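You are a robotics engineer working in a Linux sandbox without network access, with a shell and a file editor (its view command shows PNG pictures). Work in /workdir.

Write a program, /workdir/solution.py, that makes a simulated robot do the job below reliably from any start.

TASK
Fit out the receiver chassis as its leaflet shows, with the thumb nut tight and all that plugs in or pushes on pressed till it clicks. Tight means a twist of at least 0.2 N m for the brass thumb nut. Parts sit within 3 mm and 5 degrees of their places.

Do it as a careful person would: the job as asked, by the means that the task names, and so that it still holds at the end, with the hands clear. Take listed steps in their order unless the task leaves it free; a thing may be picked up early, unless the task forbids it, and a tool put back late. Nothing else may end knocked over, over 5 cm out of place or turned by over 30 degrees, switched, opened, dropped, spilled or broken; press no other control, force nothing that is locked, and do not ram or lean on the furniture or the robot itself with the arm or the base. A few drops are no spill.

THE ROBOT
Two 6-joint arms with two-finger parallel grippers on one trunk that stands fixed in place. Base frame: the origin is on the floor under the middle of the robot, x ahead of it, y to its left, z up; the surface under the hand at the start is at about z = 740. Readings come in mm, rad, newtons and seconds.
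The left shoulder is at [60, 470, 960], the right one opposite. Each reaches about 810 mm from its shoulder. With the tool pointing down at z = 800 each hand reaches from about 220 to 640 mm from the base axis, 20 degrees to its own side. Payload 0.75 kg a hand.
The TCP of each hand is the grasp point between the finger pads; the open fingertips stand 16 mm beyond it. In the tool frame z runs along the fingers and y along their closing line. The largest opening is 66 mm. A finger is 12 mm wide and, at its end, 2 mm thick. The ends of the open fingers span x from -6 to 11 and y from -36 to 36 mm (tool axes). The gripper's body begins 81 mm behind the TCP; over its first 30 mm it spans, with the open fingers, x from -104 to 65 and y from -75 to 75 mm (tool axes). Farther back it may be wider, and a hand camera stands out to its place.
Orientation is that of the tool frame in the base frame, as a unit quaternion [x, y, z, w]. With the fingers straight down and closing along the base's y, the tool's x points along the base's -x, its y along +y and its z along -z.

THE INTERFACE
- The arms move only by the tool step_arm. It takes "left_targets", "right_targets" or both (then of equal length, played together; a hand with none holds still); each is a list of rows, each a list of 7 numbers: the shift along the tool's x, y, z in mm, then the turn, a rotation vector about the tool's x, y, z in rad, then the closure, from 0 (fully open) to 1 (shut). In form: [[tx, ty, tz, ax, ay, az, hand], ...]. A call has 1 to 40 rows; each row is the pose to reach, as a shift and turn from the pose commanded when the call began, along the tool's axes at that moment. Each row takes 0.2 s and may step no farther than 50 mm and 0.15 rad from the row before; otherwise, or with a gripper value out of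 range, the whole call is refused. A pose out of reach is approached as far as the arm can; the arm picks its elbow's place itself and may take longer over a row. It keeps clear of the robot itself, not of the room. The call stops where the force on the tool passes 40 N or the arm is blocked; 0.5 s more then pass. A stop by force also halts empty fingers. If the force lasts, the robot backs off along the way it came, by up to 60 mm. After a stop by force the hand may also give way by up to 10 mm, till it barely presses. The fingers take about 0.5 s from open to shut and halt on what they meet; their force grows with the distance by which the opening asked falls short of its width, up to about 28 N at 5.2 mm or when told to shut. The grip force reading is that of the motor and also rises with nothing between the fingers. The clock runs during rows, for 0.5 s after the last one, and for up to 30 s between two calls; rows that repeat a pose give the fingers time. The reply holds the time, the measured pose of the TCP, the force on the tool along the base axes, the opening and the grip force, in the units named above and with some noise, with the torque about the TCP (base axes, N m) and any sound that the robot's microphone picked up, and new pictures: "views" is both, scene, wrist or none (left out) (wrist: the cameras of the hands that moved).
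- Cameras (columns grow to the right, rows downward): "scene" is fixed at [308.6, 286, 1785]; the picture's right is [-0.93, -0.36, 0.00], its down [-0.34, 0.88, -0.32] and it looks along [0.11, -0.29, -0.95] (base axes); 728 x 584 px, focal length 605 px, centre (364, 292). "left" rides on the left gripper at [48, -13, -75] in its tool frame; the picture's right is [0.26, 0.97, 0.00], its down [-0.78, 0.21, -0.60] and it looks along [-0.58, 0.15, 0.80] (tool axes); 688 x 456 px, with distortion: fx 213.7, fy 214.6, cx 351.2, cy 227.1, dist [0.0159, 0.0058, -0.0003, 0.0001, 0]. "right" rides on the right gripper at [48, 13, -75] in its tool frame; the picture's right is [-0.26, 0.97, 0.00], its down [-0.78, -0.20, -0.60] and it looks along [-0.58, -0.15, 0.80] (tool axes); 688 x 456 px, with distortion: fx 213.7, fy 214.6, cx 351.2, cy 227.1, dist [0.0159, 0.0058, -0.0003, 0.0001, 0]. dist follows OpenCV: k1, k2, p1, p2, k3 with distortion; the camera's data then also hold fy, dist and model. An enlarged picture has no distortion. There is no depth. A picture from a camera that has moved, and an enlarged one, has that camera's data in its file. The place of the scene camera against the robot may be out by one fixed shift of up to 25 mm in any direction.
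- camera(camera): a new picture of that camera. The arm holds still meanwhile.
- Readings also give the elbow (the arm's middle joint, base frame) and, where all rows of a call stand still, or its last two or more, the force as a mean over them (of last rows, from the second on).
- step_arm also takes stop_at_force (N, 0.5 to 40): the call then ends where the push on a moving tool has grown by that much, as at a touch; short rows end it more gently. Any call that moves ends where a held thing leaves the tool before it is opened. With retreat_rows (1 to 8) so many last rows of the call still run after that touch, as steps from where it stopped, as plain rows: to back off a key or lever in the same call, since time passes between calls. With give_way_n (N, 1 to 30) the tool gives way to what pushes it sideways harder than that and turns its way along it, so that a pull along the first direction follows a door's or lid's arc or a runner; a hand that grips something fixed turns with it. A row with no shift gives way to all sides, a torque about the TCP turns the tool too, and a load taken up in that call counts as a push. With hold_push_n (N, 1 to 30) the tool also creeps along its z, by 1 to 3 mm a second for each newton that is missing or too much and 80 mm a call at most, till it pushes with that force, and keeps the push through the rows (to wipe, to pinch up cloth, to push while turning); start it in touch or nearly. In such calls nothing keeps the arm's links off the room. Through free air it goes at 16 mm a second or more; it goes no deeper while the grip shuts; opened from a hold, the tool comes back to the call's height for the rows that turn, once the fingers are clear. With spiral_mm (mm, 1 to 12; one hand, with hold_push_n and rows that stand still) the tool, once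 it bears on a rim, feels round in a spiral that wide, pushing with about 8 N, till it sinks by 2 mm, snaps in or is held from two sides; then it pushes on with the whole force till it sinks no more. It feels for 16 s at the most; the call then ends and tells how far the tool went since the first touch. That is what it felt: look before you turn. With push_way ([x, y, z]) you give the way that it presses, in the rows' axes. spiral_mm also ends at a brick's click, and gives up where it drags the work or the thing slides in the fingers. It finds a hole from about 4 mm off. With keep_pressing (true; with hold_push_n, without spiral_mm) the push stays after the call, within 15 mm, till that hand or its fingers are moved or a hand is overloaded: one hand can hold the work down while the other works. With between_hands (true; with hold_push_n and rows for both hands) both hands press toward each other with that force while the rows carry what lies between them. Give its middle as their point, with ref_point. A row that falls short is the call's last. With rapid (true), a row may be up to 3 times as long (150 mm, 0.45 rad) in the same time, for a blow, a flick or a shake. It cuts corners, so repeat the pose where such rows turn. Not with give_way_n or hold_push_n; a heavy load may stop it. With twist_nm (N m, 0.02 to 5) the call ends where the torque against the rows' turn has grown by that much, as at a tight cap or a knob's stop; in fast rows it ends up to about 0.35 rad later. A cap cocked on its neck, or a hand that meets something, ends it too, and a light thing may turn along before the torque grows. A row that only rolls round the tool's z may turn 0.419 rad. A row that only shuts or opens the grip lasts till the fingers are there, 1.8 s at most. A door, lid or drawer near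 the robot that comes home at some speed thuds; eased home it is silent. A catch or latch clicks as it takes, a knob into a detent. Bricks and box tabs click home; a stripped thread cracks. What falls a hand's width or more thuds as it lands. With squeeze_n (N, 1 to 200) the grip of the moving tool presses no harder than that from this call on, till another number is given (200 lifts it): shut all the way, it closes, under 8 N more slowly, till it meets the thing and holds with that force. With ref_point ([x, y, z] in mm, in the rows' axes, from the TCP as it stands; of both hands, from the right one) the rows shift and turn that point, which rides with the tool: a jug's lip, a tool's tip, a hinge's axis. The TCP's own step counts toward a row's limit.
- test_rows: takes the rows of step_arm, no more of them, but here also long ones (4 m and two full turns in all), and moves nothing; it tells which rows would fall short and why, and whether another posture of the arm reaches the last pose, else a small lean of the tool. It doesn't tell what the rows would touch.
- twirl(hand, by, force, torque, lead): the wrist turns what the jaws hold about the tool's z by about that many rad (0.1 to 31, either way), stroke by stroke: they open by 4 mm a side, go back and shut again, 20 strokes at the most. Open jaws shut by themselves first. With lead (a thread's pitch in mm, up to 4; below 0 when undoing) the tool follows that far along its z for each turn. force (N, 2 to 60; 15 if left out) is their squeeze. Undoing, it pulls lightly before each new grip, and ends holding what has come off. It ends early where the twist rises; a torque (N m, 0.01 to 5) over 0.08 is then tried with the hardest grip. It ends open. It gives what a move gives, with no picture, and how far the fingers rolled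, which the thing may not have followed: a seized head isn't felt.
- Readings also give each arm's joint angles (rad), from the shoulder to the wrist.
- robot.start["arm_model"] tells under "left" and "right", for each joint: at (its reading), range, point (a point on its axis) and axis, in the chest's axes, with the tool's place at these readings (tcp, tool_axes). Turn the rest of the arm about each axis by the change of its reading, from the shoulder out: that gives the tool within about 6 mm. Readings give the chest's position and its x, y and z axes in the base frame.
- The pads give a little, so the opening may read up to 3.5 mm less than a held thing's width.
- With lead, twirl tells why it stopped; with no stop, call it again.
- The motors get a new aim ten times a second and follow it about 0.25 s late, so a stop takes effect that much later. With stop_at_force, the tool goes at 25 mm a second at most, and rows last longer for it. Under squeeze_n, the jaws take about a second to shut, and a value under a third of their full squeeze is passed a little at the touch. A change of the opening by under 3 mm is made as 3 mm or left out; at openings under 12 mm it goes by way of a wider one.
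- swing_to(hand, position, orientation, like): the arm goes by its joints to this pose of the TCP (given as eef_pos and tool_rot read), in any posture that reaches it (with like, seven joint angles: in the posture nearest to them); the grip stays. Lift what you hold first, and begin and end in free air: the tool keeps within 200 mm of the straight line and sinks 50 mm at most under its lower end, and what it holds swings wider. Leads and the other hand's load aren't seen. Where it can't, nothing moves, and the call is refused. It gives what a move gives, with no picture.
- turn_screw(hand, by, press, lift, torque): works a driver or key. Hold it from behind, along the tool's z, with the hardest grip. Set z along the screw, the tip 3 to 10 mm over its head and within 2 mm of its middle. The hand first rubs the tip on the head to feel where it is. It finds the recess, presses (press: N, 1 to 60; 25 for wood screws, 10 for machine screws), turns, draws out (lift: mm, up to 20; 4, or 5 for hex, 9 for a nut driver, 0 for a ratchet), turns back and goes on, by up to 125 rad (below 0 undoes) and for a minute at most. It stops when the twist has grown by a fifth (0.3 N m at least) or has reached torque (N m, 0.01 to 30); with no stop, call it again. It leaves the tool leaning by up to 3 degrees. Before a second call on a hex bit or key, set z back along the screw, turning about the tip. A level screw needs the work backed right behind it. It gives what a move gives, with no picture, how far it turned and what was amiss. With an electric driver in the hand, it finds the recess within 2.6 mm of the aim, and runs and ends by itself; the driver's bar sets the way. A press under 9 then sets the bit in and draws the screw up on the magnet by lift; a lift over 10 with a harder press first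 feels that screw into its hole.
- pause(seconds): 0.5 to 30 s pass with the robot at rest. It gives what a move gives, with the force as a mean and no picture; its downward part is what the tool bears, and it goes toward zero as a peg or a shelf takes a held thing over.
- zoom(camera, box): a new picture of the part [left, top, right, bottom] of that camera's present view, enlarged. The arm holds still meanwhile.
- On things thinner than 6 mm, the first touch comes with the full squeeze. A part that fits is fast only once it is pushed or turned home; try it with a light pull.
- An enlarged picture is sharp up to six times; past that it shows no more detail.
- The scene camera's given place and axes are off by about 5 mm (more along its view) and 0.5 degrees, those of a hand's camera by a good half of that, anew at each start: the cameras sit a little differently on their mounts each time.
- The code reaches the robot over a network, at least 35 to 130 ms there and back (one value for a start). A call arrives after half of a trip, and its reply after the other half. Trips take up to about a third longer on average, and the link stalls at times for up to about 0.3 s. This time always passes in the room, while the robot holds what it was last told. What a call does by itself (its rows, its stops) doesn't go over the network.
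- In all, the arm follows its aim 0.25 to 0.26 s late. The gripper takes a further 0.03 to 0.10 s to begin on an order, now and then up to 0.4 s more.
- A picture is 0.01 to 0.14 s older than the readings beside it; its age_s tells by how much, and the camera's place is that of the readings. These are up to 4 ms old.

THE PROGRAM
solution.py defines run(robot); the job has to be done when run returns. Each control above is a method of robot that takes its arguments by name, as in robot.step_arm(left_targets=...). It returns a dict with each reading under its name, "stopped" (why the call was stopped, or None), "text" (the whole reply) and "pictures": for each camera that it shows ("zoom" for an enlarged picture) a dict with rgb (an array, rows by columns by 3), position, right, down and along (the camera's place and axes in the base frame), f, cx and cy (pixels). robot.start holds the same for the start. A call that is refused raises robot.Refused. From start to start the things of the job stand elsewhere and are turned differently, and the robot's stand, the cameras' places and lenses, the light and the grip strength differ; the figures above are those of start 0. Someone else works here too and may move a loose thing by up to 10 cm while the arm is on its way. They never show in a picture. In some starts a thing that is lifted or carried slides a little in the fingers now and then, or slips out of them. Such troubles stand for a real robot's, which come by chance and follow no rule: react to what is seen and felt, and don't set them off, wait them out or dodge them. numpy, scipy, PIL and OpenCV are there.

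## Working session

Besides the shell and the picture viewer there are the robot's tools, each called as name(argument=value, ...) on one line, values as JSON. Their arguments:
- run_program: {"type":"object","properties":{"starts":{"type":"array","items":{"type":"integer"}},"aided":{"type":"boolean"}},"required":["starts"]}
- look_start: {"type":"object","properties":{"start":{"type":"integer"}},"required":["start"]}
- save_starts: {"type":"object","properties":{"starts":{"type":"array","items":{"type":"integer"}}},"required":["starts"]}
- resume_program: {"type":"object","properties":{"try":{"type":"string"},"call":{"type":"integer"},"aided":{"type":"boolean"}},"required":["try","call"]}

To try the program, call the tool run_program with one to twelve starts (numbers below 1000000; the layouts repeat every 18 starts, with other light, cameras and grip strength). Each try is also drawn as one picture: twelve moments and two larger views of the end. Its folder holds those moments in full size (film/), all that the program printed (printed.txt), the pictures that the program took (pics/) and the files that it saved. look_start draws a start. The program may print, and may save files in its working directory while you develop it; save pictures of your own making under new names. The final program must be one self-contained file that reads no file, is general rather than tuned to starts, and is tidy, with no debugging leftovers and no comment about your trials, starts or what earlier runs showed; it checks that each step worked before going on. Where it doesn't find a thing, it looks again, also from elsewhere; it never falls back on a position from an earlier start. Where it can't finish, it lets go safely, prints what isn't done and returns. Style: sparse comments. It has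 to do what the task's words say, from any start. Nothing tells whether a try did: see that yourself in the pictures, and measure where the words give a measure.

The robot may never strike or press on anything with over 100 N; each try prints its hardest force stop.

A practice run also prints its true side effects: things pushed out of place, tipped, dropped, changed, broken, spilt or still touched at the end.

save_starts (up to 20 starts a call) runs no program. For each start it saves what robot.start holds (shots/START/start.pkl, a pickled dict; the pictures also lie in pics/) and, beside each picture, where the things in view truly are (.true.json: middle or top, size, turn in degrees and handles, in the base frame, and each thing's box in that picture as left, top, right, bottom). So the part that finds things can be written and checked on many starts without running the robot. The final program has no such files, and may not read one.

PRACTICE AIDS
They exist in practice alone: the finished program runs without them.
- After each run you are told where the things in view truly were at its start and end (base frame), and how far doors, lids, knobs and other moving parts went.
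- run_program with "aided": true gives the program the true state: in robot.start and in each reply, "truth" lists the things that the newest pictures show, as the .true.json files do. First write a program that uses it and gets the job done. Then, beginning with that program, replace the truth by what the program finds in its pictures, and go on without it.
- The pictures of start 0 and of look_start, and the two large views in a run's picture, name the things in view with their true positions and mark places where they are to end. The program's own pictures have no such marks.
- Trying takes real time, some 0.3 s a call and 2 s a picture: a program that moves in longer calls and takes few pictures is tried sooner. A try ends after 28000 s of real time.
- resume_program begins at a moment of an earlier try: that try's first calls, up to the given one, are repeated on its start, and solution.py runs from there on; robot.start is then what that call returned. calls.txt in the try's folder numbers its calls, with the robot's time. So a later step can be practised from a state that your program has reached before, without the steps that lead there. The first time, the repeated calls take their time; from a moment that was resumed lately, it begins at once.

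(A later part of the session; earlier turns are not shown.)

```bash
cd /workdir && ls && wc -l src/* && cat dev/x.sh dev/ed.py && cat src/k_job.py
```

```text
dev
pics
runs
shots
solution.py
src
start0
   63 src/a_head.py
  134 src/b_shapes.py
  121 src/c_models.py
  203 src/d_fit.py
  139 src/e_find.py
   69 src/f_chain.py
   85 src/g_hand.py
  240 src/h_arm.py
  134 src/i_world.py
  173 src/j_plan.py
  404 src/k_job.py
 1765 total
cd /workdir; cat src/*.py > dev/sol.py; cat src/*.py dev/dbg.py dev/$1.py > solution.py; python3 -c "import ast;ast.parse(open('solution.py').read())"
def sub(p,*pairs):
    p='/workdir/src/'+p; s=open(p).read()
    for a,b in zip(pairs[::2],pairs[1::2]):
        assert a in s,(p,a); s=s.replace(a,b)
    open(p,'w').write(s)
# ---------------------------------------------------------------- the job

PARKED = np.array([-1.3, -0.33, 1.9, 0, 1.56, 0])
TRIES = [(0, 0), (0, 0), (-1.1, 0), (1.1, 0), (0, 1.1), (0, -1.1), (0, 0), (-1.5, 1.5), (1.5, -1.5), (1.5, 1.5), (-1.5, -1.5)]
SEATED = np.array([1.5, 1.5, 2, 0.02, 0.02])
BITING, TIGHT, FIRM = 0.14, 0.2, 0.28        # N m on the nut: come down on the plate, tight enough, and aimed at


class Fitter:
    def __init__(self, robot):
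        self.robot, self.world = robot, World(robot)
        self.arms = [Arm(robot, side) for side in ("left", "right")]
        self.busy = None

    def begin(self):
        for arm in self.arms:
            arm.mount = find_mount(View(self.robot.start["pictures"][arm.side]), arm.opening, arm.mount)
            arm.drive(list(np.linspace(arm.q, PARKED, 24)[1:]))
        self.world.survey()
        for arm in self.arms:
            self.calibrate(arm)
        self.hunt()

    def calibrate(self, arm):
        """Looks at the chassis in a few postures, which shows how the arm's readings err."""
        self.use(arm)
        for x, y, z, swerve, tilt in ((-100, 90, 180, 0, 0.2), (-50, 30, 160, 0.45, 0.6), (-80, 150, 150, -0.45, 0.35), (-10, 80, 150, 0, 0.75)):
            point = self.world.chassis[:3, 3] * [1, 0, 1] + [x, y * arm.sign, z]
            self.travel(arm, pose(point, tool_axes(arm.bearing(point) + swerve * arm.sign, tilt)))
            self.world.look(arm)

    def hunt(self):
        """Goes over the table with the hand cameras while parts are missing."""
        world = self.world
        places = world.table_places(2.5)
        for spot in apply(world.chassis, HUNT):
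            if not world.missing:
                return
            arm = self.arms[int(spot[1] < 0)]
            target = overlook(arm, spot)
            if target is None:
                continue
            self.use(arm)
            arm.aim_jaws(WIDEST)
            self.travel(arm, target)
            fit = world.look(arm)
            near = places[(np.linalg.norm(places - spot, axis=1) < 150) & fit.view.shows(apply(inverse(fit.camera), places))]
            for part in find_parts(Search(fit.view, fit.camera), world.missing, world.others(None), [], near):
                part.hidden = True
                world.parts.append(part)

    def use(self, arm):
        if self.busy not in (None, arm):
            self.travel(self.busy, self.busy.tool_at(PARKED), views="none")
        self.busy = arm

    def travel(self, arm, target, views="wrist"):
        points = hand_points(arm, max(arm.opening, WIDEST * (1 - arm.closure)))
        if arm.held:
            points = np.vstack([points, part_points(arm.held, arm.hold)])
        end = arm.joints_for(target)
        path = None if end is None else route(arm, arm.q, end, points, self.world.obstacles(arm.held))
        if path is None:
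            raise Trouble("there is no clear way")
        arm.drive(path[1:], views=views)

    def choose(self, kind, seat):
        """Like parts go to their seats in the same order from left to right."""
        filled = [part.seat for part in self.world.parts if part.kind == kind]
        seats = sorted((s for step in STEPS for k, s in step if k == kind and s not in filled), key=lambda s: SEATS[s][1])
        parts = sorted((part for part in self.world.loose if part.kind == kind), key=lambda part: part.foot[1])
        if not parts:
            raise Trouble(f"the {kind} is nowhere to be seen")
        return parts[min(seats.index(seat), len(parts) - 1)]

    def free_spots(self, part, near):
        spots = grid((320, 440), (-240, 240), 20, TABLE)
        return [spot for spot in sorted(spots, key=lambda spot: norm(spot[:2] - near))
                if gaps(spot[None] + 5 * UP, self.world.obstacles(part), 60)[:-1].min() >= 50]

    def plan(self, part, seat):
        """A move to the seat or, where no one grip does it, to a spot on the table from which one does."""
        entry, _, home = levels(part.kind)
        target, bodies = self.world.place_of(part.kind, seat), self.world.obstacles(part)
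        direct = moves(self.arms, part, part.foot, target, entry - home + 18, bodies)
        if direct:
            direct[0].seat = seat
            return direct[0]
        for spot in self.free_spots(part, (370, 0.3 * target[1])):
            relay = moves(self.arms, part, spot, target, entry - home + 18, bodies) and moves(self.arms, part, part.foot, spot, 25, bodies)
            if relay:
                return relay[0]
        raise Trouble(f"no arm can bring the {part.kind} to its place")

    def sight(self, arm, part):
        """Makes sure that the part stands where it was thought to."""
        before = part.foot
        fit = self.world.look(arm, part, standing(3))
        if fit.support([part]) < 0.3:
            self.world.lose(part)
            raise Trouble(f"the {part.kind} isn't where it was")
        if norm(part.foot - before) > 6:
            raise Trouble(f"the {part.kind} has moved")

    def take(self, part, move):
        arm, width = move.arm, GRIPS[part.kind][0]

        def grip(rise):
            return raised(tool_for(move.hold, part.foot, move.taking), rise)

        self.use(arm)
        arm.aim_jaws(width + SPARE)
        rise = hover_rise(part, move.hold)
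        self.travel(arm, grip(rise))
        self.sight(arm, part)
        arm.settle(grip(rise), PAD, 2, 5)
        arm.go(grip(4), pitch=6, views="wrist")
        self.sight(arm, part)
        arm.settle(grip(0), PAD, 1.2, 1.5)
        arm.jaws(0)
        if abs(arm.opening - width + 1.5) > 4:
            raise Trouble(f"the {part.kind} isn't in the fingers")
        arm.hold_on(part)
        arm.go(raised(arm.tool, 25), pitch=8, views="wrist")
        self.world.look(arm)

    def bring(self, part, move, clear):
        """Carries the part till its foot is so far above its place."""
        arm = move.arm
        self.travel(arm, self.aim(part, move, clear + 15))
        for height in (clear, None):
            grasp = arm.grasp
            if not self.world.look(arm).good:
                raise Trouble("the hand's camera doesn't show what it should")
            if norm(gap(arm.grasp, grasp) * [1, 1, 1, 30, 30, 30]) > 3:
                self.restance(part, move, clear)
            if height:
                arm.go(self.aim(part, move, height), pitch=5, views="wrist")

    def aim(self, part, move, height=0.0):
        if move.seat:
            move.foot = self.world.place_of(part.kind, move.seat)
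        return tool_for(move.arm.hold, move.foot + height * UP, move.setting)

    def restance(self, part, move, clear):
        """Chooses the azimuth anew for a part that has slid in the fingers."""
        arm = move.arm
        points = hand_points(arm, min(GRIPS[part.kind][0] + SPARE, WIDEST))
        ways = stances(arm, arm.hold, move.foot, clear + 15, points, self.world.obstacles(part))
        if not ways:
            raise Trouble(f"the {part.kind} has slid in the fingers")
        move.setting = min(ways, key=lambda way: way[0] + 3 * abs(way[1] - move.setting))[1]
        arm.go(self.aim(part, move, clear + 5), pitch=5, views="wrist")

    def let_go(self, arm, seat=None):
        part = arm.held
        part.place, part.seat, part.pivot = arm.tool @ arm.hold, seat, 0.0
        arm.held = None
        arm.jaws(GRIPS[part.kind][0] + SPARE - 2)

    def back_off(self, arm, part):
        """Lifts the open hand off the part and looks at how that stands."""
        top = part.foot[2] + part.outside.height
        arm.drive(climb(arm, arm.q, top + 16 + (arm.tool[:3, 3] - apply(arm.tool, TIP))[2])[1:], views="wrist")
        part.place = pose(self.world.place_of(part.kind, part.seat) if part.seat else (*part.foot[:2], TABLE))
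        return self.world.look(arm, part, SEATED if part.seat else standing(3))

    def set_down(self, part, move):
        arm = move.arm
        self.bring(part, move, 8)
        if arm.lower(self.aim(part, move), arm.hold[:3, 3], -1.5, 3) > 4:
            raise Trouble(f"the {part.kind} doesn't come down on the table")
        self.let_go(arm)
        self.back_off(arm, part)

    def enter(self, part, move):
        """Feels the part into its seat, trying round about where it is held up; tells the tool's pose for it there."""
        arm = move.arm
        entry = levels(part.kind)[0] - levels(part.kind)[2]
        fine = move.seat not in SOCKETS and part.kind != "transformer"
        for offset in TRIES:
            target = nudged(self.aim(part, move), np.r_[offset, 0, 0, 0, 0])
            arm.settle(raised(target, entry + 3), arm.hold[:3, 3], 0.7 if fine else 1.2, 2)
            height = arm.lower(target, arm.hold[:3, 3], entry - 4, 2.5)
            if part.kind == "nut" and entry - 3 <= height < entry + 2:
                height = self.start_nut(part, move, offset)
            if height < entry - 3:
                return target
            arm.go(raised(arm.tool, 7))
            arm.go(self.aim(part, move, entry + 5), views="wrist")
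            self.world.look(arm)
        raise Trouble(f"the {part.kind} doesn't go into its seat")

    def start_nut(self, part, move, offset):
        """Turns the nut on the stud's end under a light push, so that it drops on; tells how high it stands then."""
        arm = move.arm
        foot = np.r_[move.foot[:2] + offset, (arm.tool @ arm.hold)[2, 3] - 0.5]
        span = stroke_span(arm, arm.hold, foot, hand_points(arm, arm.opening), self.world.obstacles(part))
        arm.circle(arm.hold, foot, move.setting, min(span, default=move.setting), push=2.0)
        arm.bear(arm.q, arm.hold[:3, 3], 0)
        return (arm.tool @ arm.hold)[2, 3] - move.foot[2]

    def insert(self, kind, seat):
        part = self.choose(kind, seat)
        move = self.plan(part, seat)
        if not move.seat:
            self.take(part, move)
            self.set_down(part, move)
            move = self.plan(part, seat)
            if not move.seat:
                raise Trouble(f"no arm can bring the {kind} to its place")
        arm, (entry, rest, home) = move.arm, levels(kind)
        self.take(part, move)
        if kind == "nut":
            span = stroke_span(arm, arm.hold, move.foot + (entry - home) * UP, hand_points(arm, arm.opening), self.world.obstacles(part))
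            move.setting = min(max(span, default=move.setting), arm.bearing(move.foot) + 0.6)
        self.bring(part, move, entry - home + 4)
        target = self.enter(part, move)
        arm.clicked = False
        if kind != "nut":
            height = arm.lower(target, arm.hold[:3, 3], rest - home + (0 if seat == "post" else 1), 4)
            if seat != "post":
                arm.press(arm.hold[:3, 3], move.foot[2] - 3, 22)
                height = (arm.tool @ arm.hold)[2, 3] - move.foot[2]
            if height > 5 and not arm.clicked:
                raise Trouble(f"the {kind} sticks on its way down")
        self.let_go(arm, seat)
        part.home = arm.clicked or (seat == "post" and kind != "nut")
        return part

    def press_on_top(self, part):
        """Presses a part home with the fingertips on its top."""
        opening = 24 if part.kind == "screen" else 8
        foot, bodies = self.world.place_of(part.kind, part.seat), self.world.obstacles(part)
        holds = [tip_hold(tilt, part.outside.height) for tilt in np.radians(np.arange(15, 61, 5))]
        ways = [(cost + 3 * np.arccos(-hold[2, 2]), azimuth, hold, arm) for arm in self.arms for hold in holds
                for cost, azimuth in stances(arm, hold, foot, 20, hand_points(arm, opening), bodies)[:1]]
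        if not ways:
            raise Trouble(f"no arm reaches the top of the {part.kind}")
        _, azimuth, hold, arm = min(ways, key=lambda way: way[0])
        self.use(arm)
        arm.aim_jaws(opening)
        self.travel(arm, tool_for(hold, foot + 16 * UP, azimuth))
        self.world.look(arm, part, SEATED)
        target = tool_for(hold, np.r_[part.foot[:2], foot[2]], azimuth)
        arm.settle(raised(target, 9), TIP, 1.2, 3)
        arm.clicked = False
        arm.lower(target, TIP, 0, 3)
        arm.press(TIP, foot[2] + part.outside.height - 7, 32)
        part.home = arm.clicked
        self.check(arm, part)

    def check(self, arm, part):
        """Backs off and makes sure that the part stands in its seat."""
        fit = self.back_off(arm, part)
        place = pose(self.world.place_of(part.kind, part.seat))
        miss = gap(part.place, place)
        part.place, part.doubt = place, standing(1) if part.seat == "post" else None
        if not part.home and fit.support([part]) < 0.25:
            self.world.lose(part)
            raise Trouble(f"the {part.kind} isn't in its seat")
        if part.seat == "post" and (fit.support([part]) < 0.3 or norm(miss[:3]) > 4):
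            self.world.lose(part)
            raise Trouble(f"the {part.kind} doesn't lie on its post")

    def tighten(self, part):
        """Runs the nut down in long strokes round the post, then draws it tight."""
        world, opening = self.world, GRIPS["nut"][0] + SPARE
        holds = [hold_for(tilt, -2) @ pose((-1, 0, 0)) for tilt in np.radians([35, 40, 30, 45, 25, 50, 55])]
        ways = [(stroke_span(arm, hold, world.place_of("nut", "post"), hand_points(arm, opening), world.obstacles(part)), hold, arm)
                for arm in self.arms for hold in holds]
        span, hold, arm = max(ways, key=lambda way: len(way[0]))
        if len(span) < 3:
            raise Trouble("no arm can turn the nut")
        first, last = max(span), min(span)
        self.use(arm)
        arm.aim_jaws(opening)
        if norm(apply(arm.tool, PAD) - part.foot) > 20:
            self.travel(arm, tool_for(hold, part.foot + 30 * UP, first))
            world.look(arm, part, SEATED)
        best = 0.0
        for _ in range(int(60 / (first - last))):
            height = self.round_nut(arm, part, hold, first)
            if height > 0.2:
                grasp, loose = self.pinch_nut(arm, part), height > 5.5
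                free = arm.circle(grasp, part.foot, first, last, push=1.5 * loose, twist_nm=0.13)
                if loose:
                    arm.bear(arm.q, PAD, 0)
                arm.jaws(opening)
            if height <= 0.2 or not (free or height > 3):
                best = self.draw_tight(arm, part, hold, np.arange(first, max(last, first - 1.1), -0.06))
                if best > BITING:
                    break
        part.home = best > BITING
        self.check(arm, part)
        if not part.home:
            raise Trouble("the nut doesn't come tight")
        if best < TIGHT:
            print(f"The fingers slip on the nut at {best:.2f} N m: it may not be tight enough.")

    def round_nut(self, arm, part, hold, azimuth):
        """Sets the open fingers round the nut; tells how far that has still to go down."""
        arm.circle(hold, part.foot + UP, arm.azimuth, azimuth, pitch=0.12, views="wrist")
        part.place = pose(np.r_[self.world.place_of("nut", "post")[:2], part.foot[2]])
        fit = self.world.look(arm, part, np.array([0.2, 0.2, 1, 0.003, 0.003]))
        if not fit.good or fit.support([part]) < 0.3:
            raise Trouble("the nut isn't to be seen on its post")
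        home = self.world.place_of("nut", "post")
        part.place = pose(np.r_[home[:2], part.foot[2]])
        arm.settle(tool_for(hold, part.foot, azimuth), PAD, 1.2, 2)
        return part.foot[2] - home[2]

    def pinch_nut(self, arm, part):
        arm.jaws(0)
        if abs(arm.opening - GRIPS["nut"][0] + 1.5) > 4:
            raise Trouble("the nut isn't in the fingers")
        return pinched(inverse(arm.tool) @ part.place)

    def draw_tight(self, arm, part, hold, azimuths):
        """Short strokes, each in a fresh grip; tells the most torque beyond what the empty hand shows on the same way."""
        steps = list(zip(azimuths, azimuths[1:]))
        self.round_nut(arm, part, hold, azimuths[0])
        idle = []
        for step in steps:
            arm.circle(hold, part.foot, *step)
            idle.append(arm.torque(part.foot))
        idle, peaks = gaussian_filter1d(idle, 2), []
        for begin in list(range(0, len(steps) - 2, 6)) * 6:
            self.round_nut(arm, part, hold, azimuths[begin])
            grasp = self.pinch_nut(arm, part)
            peaks.append(0.0)
            for step, friction in zip(steps[begin:begin + 6], idle[begin:]):
                arm.circle(grasp, part.foot, *step)
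                torque = arm.torque(part.foot) - friction
                if torque > max(BITING, max(peaks) - 0.04):
                    torque = arm.torque(part.foot, 4) - friction
                peaks[-1] = max(peaks[-1], torque)
            arm.jaws(GRIPS["nut"][0] + SPARE)
            biting = sum(peak > BITING for peak in peaks)
            if (max(peaks) >= FIRM and biting >= 2) or biting >= 7 or (len(peaks) >= 6 and not biting):
                break
        return max(peaks)

    def fit(self, kind, seat):
        part = next((part for part in self.world.parts if (part.kind, part.seat) == (kind, seat)), None)
        if part is None:
            part = self.insert(kind, seat)
            if kind != "nut":
                self.check(self.busy, part)
        if kind == "nut" and not part.home:
            self.tighten(part)
        elif not part.home:
            self.press_on_top(part)
        if not part.home:
            raise Trouble(f"the {kind} doesn't click")

    def clear(self):
        """Stands anything held on the table and takes the hand away."""
        arm = self.busy
        if arm is None:
            return
        part = arm.held
        if part and abs(arm.opening - GRIPS[part.kind][0]) > 8:
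            arm.held = None
            self.world.parts.remove(part)
        elif part:
            points = hand_points(arm, min(GRIPS[part.kind][0] + SPARE, WIDEST))
            for spot in self.free_spots(part, (370, 0.5 * arm.tool[1, 3])):
                ways = stances(arm, arm.hold, spot, 25, points, self.world.obstacles(part))
                if ways:
                    self.set_down(part, Move(0, arm, arm.hold, None, ways[0][1], spot))
                    break
        elif arm.closure == 1:
            arm.jaws(arm.opening + SPARE)
        arm.drive(climb(arm, arm.q, 940)[1:])
        self.use(None)

    def persist(self, kind, seat, attempts=5):
        for left in range(attempts - 1, -1, -1):
            try:
                return self.fit(kind, seat)
            except Trouble as trouble:
                print(f"{kind}: {trouble}")
                if not left:
                    raise
                self.clear()
                self.world.survey()
                self.hunt()


def run(robot):
    fitter = Fitter(robot)
    undone = [job for step in STEPS for job in step]
    try:
        fitter.begin()
        while undone:
            fitter.persist(*undone[0])
            undone.pop(0)
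    except (Trouble, robot.Refused) as trouble:
        print(f"Stopped: {trouble}. Not done:", ", ".join(f"{kind} ({seat})" for kind, seat in undone))
    try:
        fitter.clear()
    except (Trouble, robot.Refused) as trouble:
        print(f"The hand isn't clear: {trouble}.")
```

```bash
cd /workdir && cat src/h_arm.py src/i_world.py
```

```text
# ---------------------------------------------------------------- moving an arm

SAG = np.array([0, -2.5, -2.8, -8, -6, 0]) * 1e-3       # rad of extra aim per N m of the arm's weight
GIVE = np.array([13.3, 4, 4, 19, 11, 40]) * 1e-3        # rad by which a joint yields per N m of load
STICTION = np.array([5.5, 13, 8.5, 2, 2, 3]) * 1e-3       # rad by which a moving joint trails its aim
WIDEST = 66.0
PIVOT = pose((550, 0, 780))
WANDER = spreads(0.8, 0.004)


class Trouble(Exception):
    pass


def lever(arm):
    """Carries a twist over to a point that lies by arm beyond its own."""
    A = np.eye(6)
    A[:3, 3:] = np.cross(arm, np.eye(3))
    return A


def tool_axes(azimuth, tilt):
    """Fingers leaning outward along the azimuth, with a level closing line."""
    return about_z(azimuth) @ about_y(np.pi - tilt)


def between(A, B, pitch, angle=0.1):
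    twist = gap(B, A)
    n = int(max(1, np.ceil(norm(twist[:3]) / pitch), np.ceil(norm(twist[3:]) / angle)))
    return [nudged(A, twist * k / n) for k in range(1, n + 1)]


class Arm:
    """One arm. Poses are true ones; a Kalman filter tracks how the readings differ from them.

    The errors are six joint offsets and three twists: of the base, of the tool, and a local one that fades with travel.
    """

    def __init__(self, robot, side):
        self.robot, self.side, self.sign = robot, side, 1 if side == "left" else -1
        self.chain = Chain(robot.start, side)
        self.errors, self.clicked = np.zeros(24), False
        self.doubt = block_diag(np.diag(np.array([15, 10, 15, 50, 25, 50]) ** 2 * 1e-6),
                                spreads((15, 15, 8), 0.007), spreads(1.5, 0.004), WANDER)
        self.take(robot.start)
        self.seen_from = self.read
        self.mount = inverse(self.read) @ View(robot.start["pictures"][side]).given
        self.reckon(False)
        self.closure, self.held, self.grasp, self.hold, self.clearest = 0.0, None, None, None, 0.0

    def take(self, reply):
        self.reply = reply
        self.read = pose(reply[self.side + "_eef_pos"], Rotation.from_quat(reply[self.side + "_tool_rot"]).as_matrix())
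        q = np.array(reply[self.side + "_joint angles"])[JOINTS]
        self.q = q + np.linalg.pinv(self.chain.jacobian(q)[:3]) @ gap(self.read, self.chain.forward(q))[:3]
        self.opening = reply[self.side + "_opening"]
        self.force = np.array(reply[self.side + "_ft_force"], float)
        self.moment = np.array(reply[self.side + "_moment"], float)
        self.clicked |= bool(re.search("heard:.*(snap|click)", reply.get("text") or ""))

    def frames(self):
        return nudged(PIVOT, self.errors[6:12]) @ inverse(PIVOT), nudged(np.eye(4), self.errors[12:18])

    def tool_at(self, q):
        base, tool = self.frames()
        return nudged(base @ self.chain.forward(q + self.errors[:6]) @ tool, self.errors[18:])

    @property
    def tool(self):
        return self.tool_at(self.q)

    @property
    def azimuth(self):
        side = self.tool[:3, 1]
        return np.arctan2(-side[0], side[1])

    def joints_for(self, target, near=None):
        base, tool = self.frames()
        q = self.chain.solve(inverse(base) @ nudged(target, -self.errors[18:]) @ inverse(tool), near)
        return None if q is None else q - self.errors[:6]

    def bearing(self, point):
        way = point - self.chain.shoulder
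        return np.arctan2(way[1], way[0])

    def expect_camera(self):
        """The camera's pose, its spread, and how it depends on the errors."""
        moved = gap(self.read, self.seen_from)
        self.seen_from = self.read
        keep = np.r_[np.ones(18), np.full(6, np.exp(-(norm(moved[:3]) + 150 * norm(moved[3:]) + 4) / 80))]
        self.errors *= keep
        self.doubt *= np.outer(keep, keep)
        self.doubt[18:, 18:] += (1 - keep[-1] ** 2) * WANDER
        T = self.tool
        camera, axes = T @ self.mount, T[:3, :3]
        H = np.hstack([self.chain.jacobian(self.q + self.errors[:6]), lever(T[:3, 3] - PIVOT[:3, 3]), block_diag(axes, axes), np.eye(6)])
        H = lever(camera[:3, 3] - T[:3, 3]) @ H
        return camera, H @ self.doubt @ H.T, H

    def learn(self, expected, fit):
        camera, spread, H = expected
        gain = self.doubt @ H.T @ np.linalg.inv(spread)
        self.errors += gain @ gap(fit.camera, camera)
        self.doubt -= gain @ (spread - fit.spread) @ gain.T

    def resting(self, q, lead):
        """The command that leaves the joints at q, with their aims ahead of them by lead."""
        return self.chain.forward(q + SAG * self.chain.weight(q) + lead)

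    def reckon(self, known=True):
        """Rows count from the command, which can't be read: it is taken to lie within the joints' stiction."""
        aims = self.chain.solve(self.command, self.q) if known else None
        self.lead = np.zeros(6) if aims is None else np.clip(aims - self.q - SAG * self.chain.weight(self.q), -STICTION, STICTION)
        self.command = self.resting(self.q, self.lead)

    def send(self, commands, loaded=False, **options):
        rows = [row for a, b in zip([self.command] + commands, commands) for row in between(a, b, 48, 0.145)]
        for first in range(0, len(rows), 40):
            part = rows[first:first + 40]
            steps = [[*map(float, gap(inverse(self.command) @ row, np.eye(4))), float(self.closure)] for row in part]
            extra = {k: v for k, v in options.items() if k != "views" or first + 40 >= len(rows)}
            self.take(self.robot.step_arm(**{self.side + "_targets": steps}, **extra))
            self.command = part[-1]
            if self.reply["stopped"]:
                self.reckon(False)
                self.command = self.read
                if loaded or "twist_nm" in options:
                    return False
                raise Trouble(f"the arm was {self.reply['stopped']}")
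        if not loaded:
            self.reckon()
        return True

    def drive(self, path, wait=1, push=0.0, **options):
        """Follows a path of joint angles, allowing for sag and stiction, and for a downward push."""
        anchor, lead, commands = self.q, self.lead, []
        for q in path:
            share = np.clip(np.abs(q - anchor) / 0.002 - 0.25, 0, 1)
            lead = lead + share * (np.sign(q - anchor) * STICTION - lead)
            anchor = np.where(share > 0.99, q, anchor)
            commands.append(self.resting(q, lead - push / 1000 * GIVE * self.chain.jacobian(q)[2]))
        return self.send(commands + commands[-1:] * wait, loaded=push > 0, **options)

    def follow(self, poses, **options):
        path = [self.q]
        for T in poses:
            path.append(self.joints_for(T, path[-1]))
            if path[-1] is None:
                raise Trouble("a pose is out of reach")
        return self.drive(path[1:], **options)

    def go(self, target, pitch=12.0, **options):
        return self.follow(between(self.tool, target, pitch), **options)

    def circle(self, hold, foot, first, last, pitch=0.07, **options):
        """Turns the hand from one azimuth to another about the upright through foot."""
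        azimuths = np.linspace(first, last, int(abs(last - first) / pitch) + 2)
        poses = [tool_for(hold, foot, azimuth) for azimuth in azimuths]
        return self.follow(between(self.tool, poses[0], 5, 0.07)[:-1] + poses[1:], **options)

    def nudge(self, target, point, upright):
        """A small move of a point of the tool. The big joints stick and jump, so it spares them where it can."""
        scale = 1 / np.array([0.4, 0.4, upright, 0.022, 0.022, 0.1])
        miss = scale * gap(target @ pose(point), self.tool @ pose(point))
        J = scale[:, None] * self.chain.jacobian(self.q + self.errors[:6], point)
        choices = []
        for used in product((0, 1), repeat=3):
            free = J * [*used, 1, 1, 1]
            step = np.linalg.solve(free.T @ free + np.eye(6) / 0.1 ** 2, free.T @ miss)
            scatter = np.where(step * self.lead > 0.7 * np.abs(step) * STICTION, 1, 2.5)[:3] * used * [0.001, 0.001, 0.002]
            choices.append((norm(miss - J @ step) ** 2 + norm(J[:, :3] * scatter) ** 2, step))
        step = min(choices, key=lambda choice: choice[0])[1]
        rows = 1 + int(norm((miss / scale)[:3]) / 3)
        self.drive([self.q + step * (k + 1) / rows for k in range(rows)])

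    def settle(self, target, point, level, upright, tries=7):
        """Nudges till the point lies within so many mm, level and upright, of where it should."""
        for _ in range(tries):
            miss = gap(target @ pose(point), self.tool @ pose(point))
            if norm(miss[:2]) < level and abs(miss[2]) < upright and norm(miss[3:5]) < 0.04:
                return
            self.nudge(target, point, 0.6 * upright)

    def lower(self, target, point, end, step):
        """Lowers the point till it is at end above its place or is held up; tells how high it stands then."""
        stalls, miss = 0, apply(self.tool, point) - apply(target, point)
        while miss[2] > end + 0.5 and stalls < 3 and not self.clicked:
            goal = max(miss[2] - step, end - 1) - stalls
            if norm(miss[:2]) < 0.6 and self.lead[1] > 0.7 * STICTION[1] and not stalls:
                self.send([raised(self.command, goal - miss[2])] * 2)
            else:
                self.nudge(raised(target, goal), point, 1.0)
            before, miss = miss, apply(self.tool, point) - apply(target, point)
            stalls = stalls + 1 if miss[2] > before[2] - 0.5 else 0
        return miss[2]

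    def bear(self, q, point, force):
        """Aims the joints so that the point, if something holds it at q, bears straight down with that force."""
        torque = self.chain.jacobian(q + self.errors[:6], point)[2] * -force / 1000
        end = self.resting(q, GIVE * torque + STICTION * np.tanh(3 * GIVE * torque / STICTION))
        ramp = [nudged(self.command, gap(end, self.command) * k / 3) for k in (1, 2)]
        return self.send(ramp + [end] * 3, loaded=force > 0)

    def press(self, point, lowest, most):
        """Bears down harder and harder till it clicks, or the point slips below lowest or aside."""
        q, start = self.q, apply(self.tool, point)
        for force in np.arange(4, most + 1, 3):
            now = apply(self.tool, point)
            if self.clicked or now[2] < lowest or norm((now - start)[:2]) > 5 or not self.bear(q, point, force):
                break
        self.bear(self.q, point, 0)

    def torque(self, foot, readings=1):
        """The torque about the upright through foot, as the mean of so many readings."""
        total = 0.0
        for n in range(readings):
            if n:
                self.take(self.robot.pause(seconds=0.5))
            total += self.moment[2] + np.cross(self.tool[:3, 3] - foot, self.force)[2] / 1000
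        return total / readings

    def hold_on(self, part):
        self.held, self.clearest, self.clicked = part, 0.0, False
        self.grasp = self.hold = pinched(inverse(self.tool) @ part.place)
        part.pivot = apply(inverse(self.hold), PAD)[2]

    def aim_jaws(self, opening):
        self.closure = float(np.clip(1 - opening / WIDEST, 0, 1))

    def jaws(self, opening, **options):
        self.aim_jaws(opening)
        return self.send([self.command] * 2, **options)

    def view(self):
        picture = self.reply["pictures"].pop(self.side, None) or self.robot.camera(camera=self.side)["pictures"][self.side]
        view = View(picture)
        hide_fingers(view, self.mount, self.opening)
        return view


# ---------------------------------------------------------------- what is where

FIRM_HOLD = np.array([0.8, 0.6, 0.6, 0.015, 0.03])
LOOSE_HOLD = np.array([4, 0.6, 4, 0.015, 0.1])
REACHES = (10, 6, 4, 2.5)


def scene_view(robot, scale=3):
    """The scene camera's whole view, pieced together from enlarged pictures."""
    whole = robot.camera(camera="scene")["pictures"]["scene"]
    height, width = whole["rgb"].shape[:2]
    size = (scale * width, scale * height)
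    big = dict(whole, rgb=cv2.resize(whole["rgb"], size), fy=None, dist=None, **{k: scale * whole[k] for k in ("f", "cx", "cy")})
    for left, top, _ in grid((0, scale - 1), (0, scale - 1), 1):
        frame = np.array([left * width, top * height, (left + 1) * width, (top + 1) * height]) / scale
        tile = robot.zoom(camera="scene", box=frame.tolist())["pictures"]["zoom"]
        a = big["f"] / tile["f"]
        warp = np.array([[a, 0, big["cx"] - a * (tile["cx"] - 0.5) - 0.5], [0, a, big["cy"] - a * (tile["cy"] - 0.5) - 0.5]])
        cv2.warpAffine(tile["rgb"], warp, size, dst=big["rgb"], flags=cv2.INTER_NEAREST, borderMode=cv2.BORDER_TRANSPARENT)
    return View(big)


class World:
    def __init__(self, robot):
        self.robot, self.scene_camera = robot, None
        self.chassis = pose((550, 0, TABLE + DECK))
        self.fixed, self.parts, self.ruled_out, self.around = chassis_bodies(self.chassis), [], [], []

    @property
    def aboard(self):
        return self.fixed + [part for part in self.parts if part.seat]

    @property
    def loose(self):
        return [part for part in self.parts if not part.seat]

    @property
    def missing(self):
        kinds = [kind for step in STEPS for kind, _ in step]
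        for part in self.parts:
            kinds.remove(part.kind)
        return kinds

    def others(self, part):
        return self.fixed + [body for body in self.parts if body is not part]

    def obstacles(self, part):
        return self.others(part) + self.around

    def table_places(self, pitch):
        """Where a loose part may stand."""
        places = apply(self.chassis, grid((-290, 290), (-420, 460), pitch, -DECK))
        for body in self.fixed[:1] + self.around:
            places = places[body.shape.distance(apply(inverse(body.place), places + 8 * UP)) > 7]
        return places

    def place_of(self, kind, seat):
        return apply(self.chassis, (*SEATS[seat], levels(kind)[2]))

    def move_chassis(self, place):
        for body in self.aboard:
            body.place = place @ inverse(self.chassis) @ body.place
        self.chassis = place

    def lose(self, part):
        self.parts.remove(part)
        self.ruled_out.append(part)

    def survey(self):
        """Finds the chassis and the loose parts with the scene camera."""
        view = scene_view(self.robot)
        camera = view.given if self.scene_camera is None else self.scene_camera
        search = Search(view, camera)
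        self.move_chassis(search.chassis(self.chassis, self.aboard))
        if self.scene_camera is None:
            self.scene_camera = Fit(view, camera, spreads(25, 0.009), self.fixed, self.fixed, (10, 5, 2.5)).camera
            self.around = surroundings(self.chassis)
        else:
            self.move_chassis(self.chassis_in(view, camera, FIXED, rough=False)[0])
        search.camera = self.scene_camera
        self.parts = [part for part in self.parts if part.seat or part.hidden]
        self.parts += find_parts(search, self.missing, self.others(None), self.ruled_out, self.table_places(3))

    def chassis_in(self, view, camera, spread, rough=True):
        """Where the view shows the chassis, should it have slid on the table, and how well it fits there."""
        G = lever(camera[:3, 3] - self.chassis[:3, 3])
        slide = spreads((5, 5, 0), (0, 0, 0.02))
        spread = spread + G @ slide @ G.T
        start = rough_camera(view, camera, spread, self.aboard) if rough else None
        fit = Fit(view, camera, spread, self.others(None), self.aboard, REACHES, start)
        return nudged(self.chassis, -slide @ G.T @ np.linalg.solve(spread, gap(fit.camera, camera))), fit.support(self.aboard)

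    def look(self, arm, watch=None, doubt=None):
        """Takes a picture with the arm's camera and corrects the arm, what it holds, the chassis and the watched part."""
        view = arm.view()
        expected = camera, spread, _ = arm.expect_camera()
        doubts = {watch: doubt} if watch else {}
        if arm.held:
            arm.held.place, doubts[arm.held] = arm.tool @ arm.grasp, FIRM_HOLD
        bodies = self.others(None)
        wide = np.sqrt(np.trace(spread[3:, 3:])) > 0.02
        start = rough_camera(view, camera, spread, bodies) if wide else None
        fit = Fit(view, camera, spread, bodies, bodies, REACHES, start, doubts, arm.held)
        if not wide and fit.count(self.aboard) > 150 and fit.support(self.aboard) < 0.58:
            place, support = self.chassis_in(view, camera, spread)
            if support > max(fit.support(self.aboard) + 0.08, 0.45):
                self.move_chassis(place)
                fit = Fit(view, camera, spread, bodies, bodies, REACHES, None, doubts, arm.held)
        fit.good = fit.support(self.others(arm.held)) > 0.38
        if fit.good:
            arm.learn(expected, fit)
            if watch:
                watch.place = fit.places[watch]
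        if arm.held:
            self.check_hold(arm, fit)
        return fit

    def check_hold(self, arm, fit):
        """Takes the hold from the picture, and searches more widely where the part has slid in the fingers."""
        part, to_tool = arm.held, arm.mount @ inverse(fit.camera)
        best, arm.hold = fit.support([part]), to_tool @ fit.places[part]
        arm.clearest = max(arm.clearest, best)
        if best < 0.75 * arm.clearest or best < 0.45 or norm(gap(arm.hold, arm.grasp)[:3]) > 3:
            best += 0.06
            for drop, ahead, lean in product((0, 6, 12), (-4, 4), (-0.2, 0, 0.2)):
                pivot = pose((0, 0, part.pivot))
                part.place = inverse(to_tool) @ arm.grasp @ pivot @ pose((ahead, 0, -drop), about_y(lean)) @ inverse(pivot)
                trial = Fit(fit.view, fit.camera, FIXED, self.others(None), [part], REACHES, None, {part: LOOSE_HOLD})
                if trial.support([part]) > best and trial.count([part]) > 0.5 * fit.count([part]):
                    best, arm.hold = trial.support([part]), to_tool @ trial.places[part]
            arm.grasp = arm.hold
        part.place = arm.tool @ arm.hold
```

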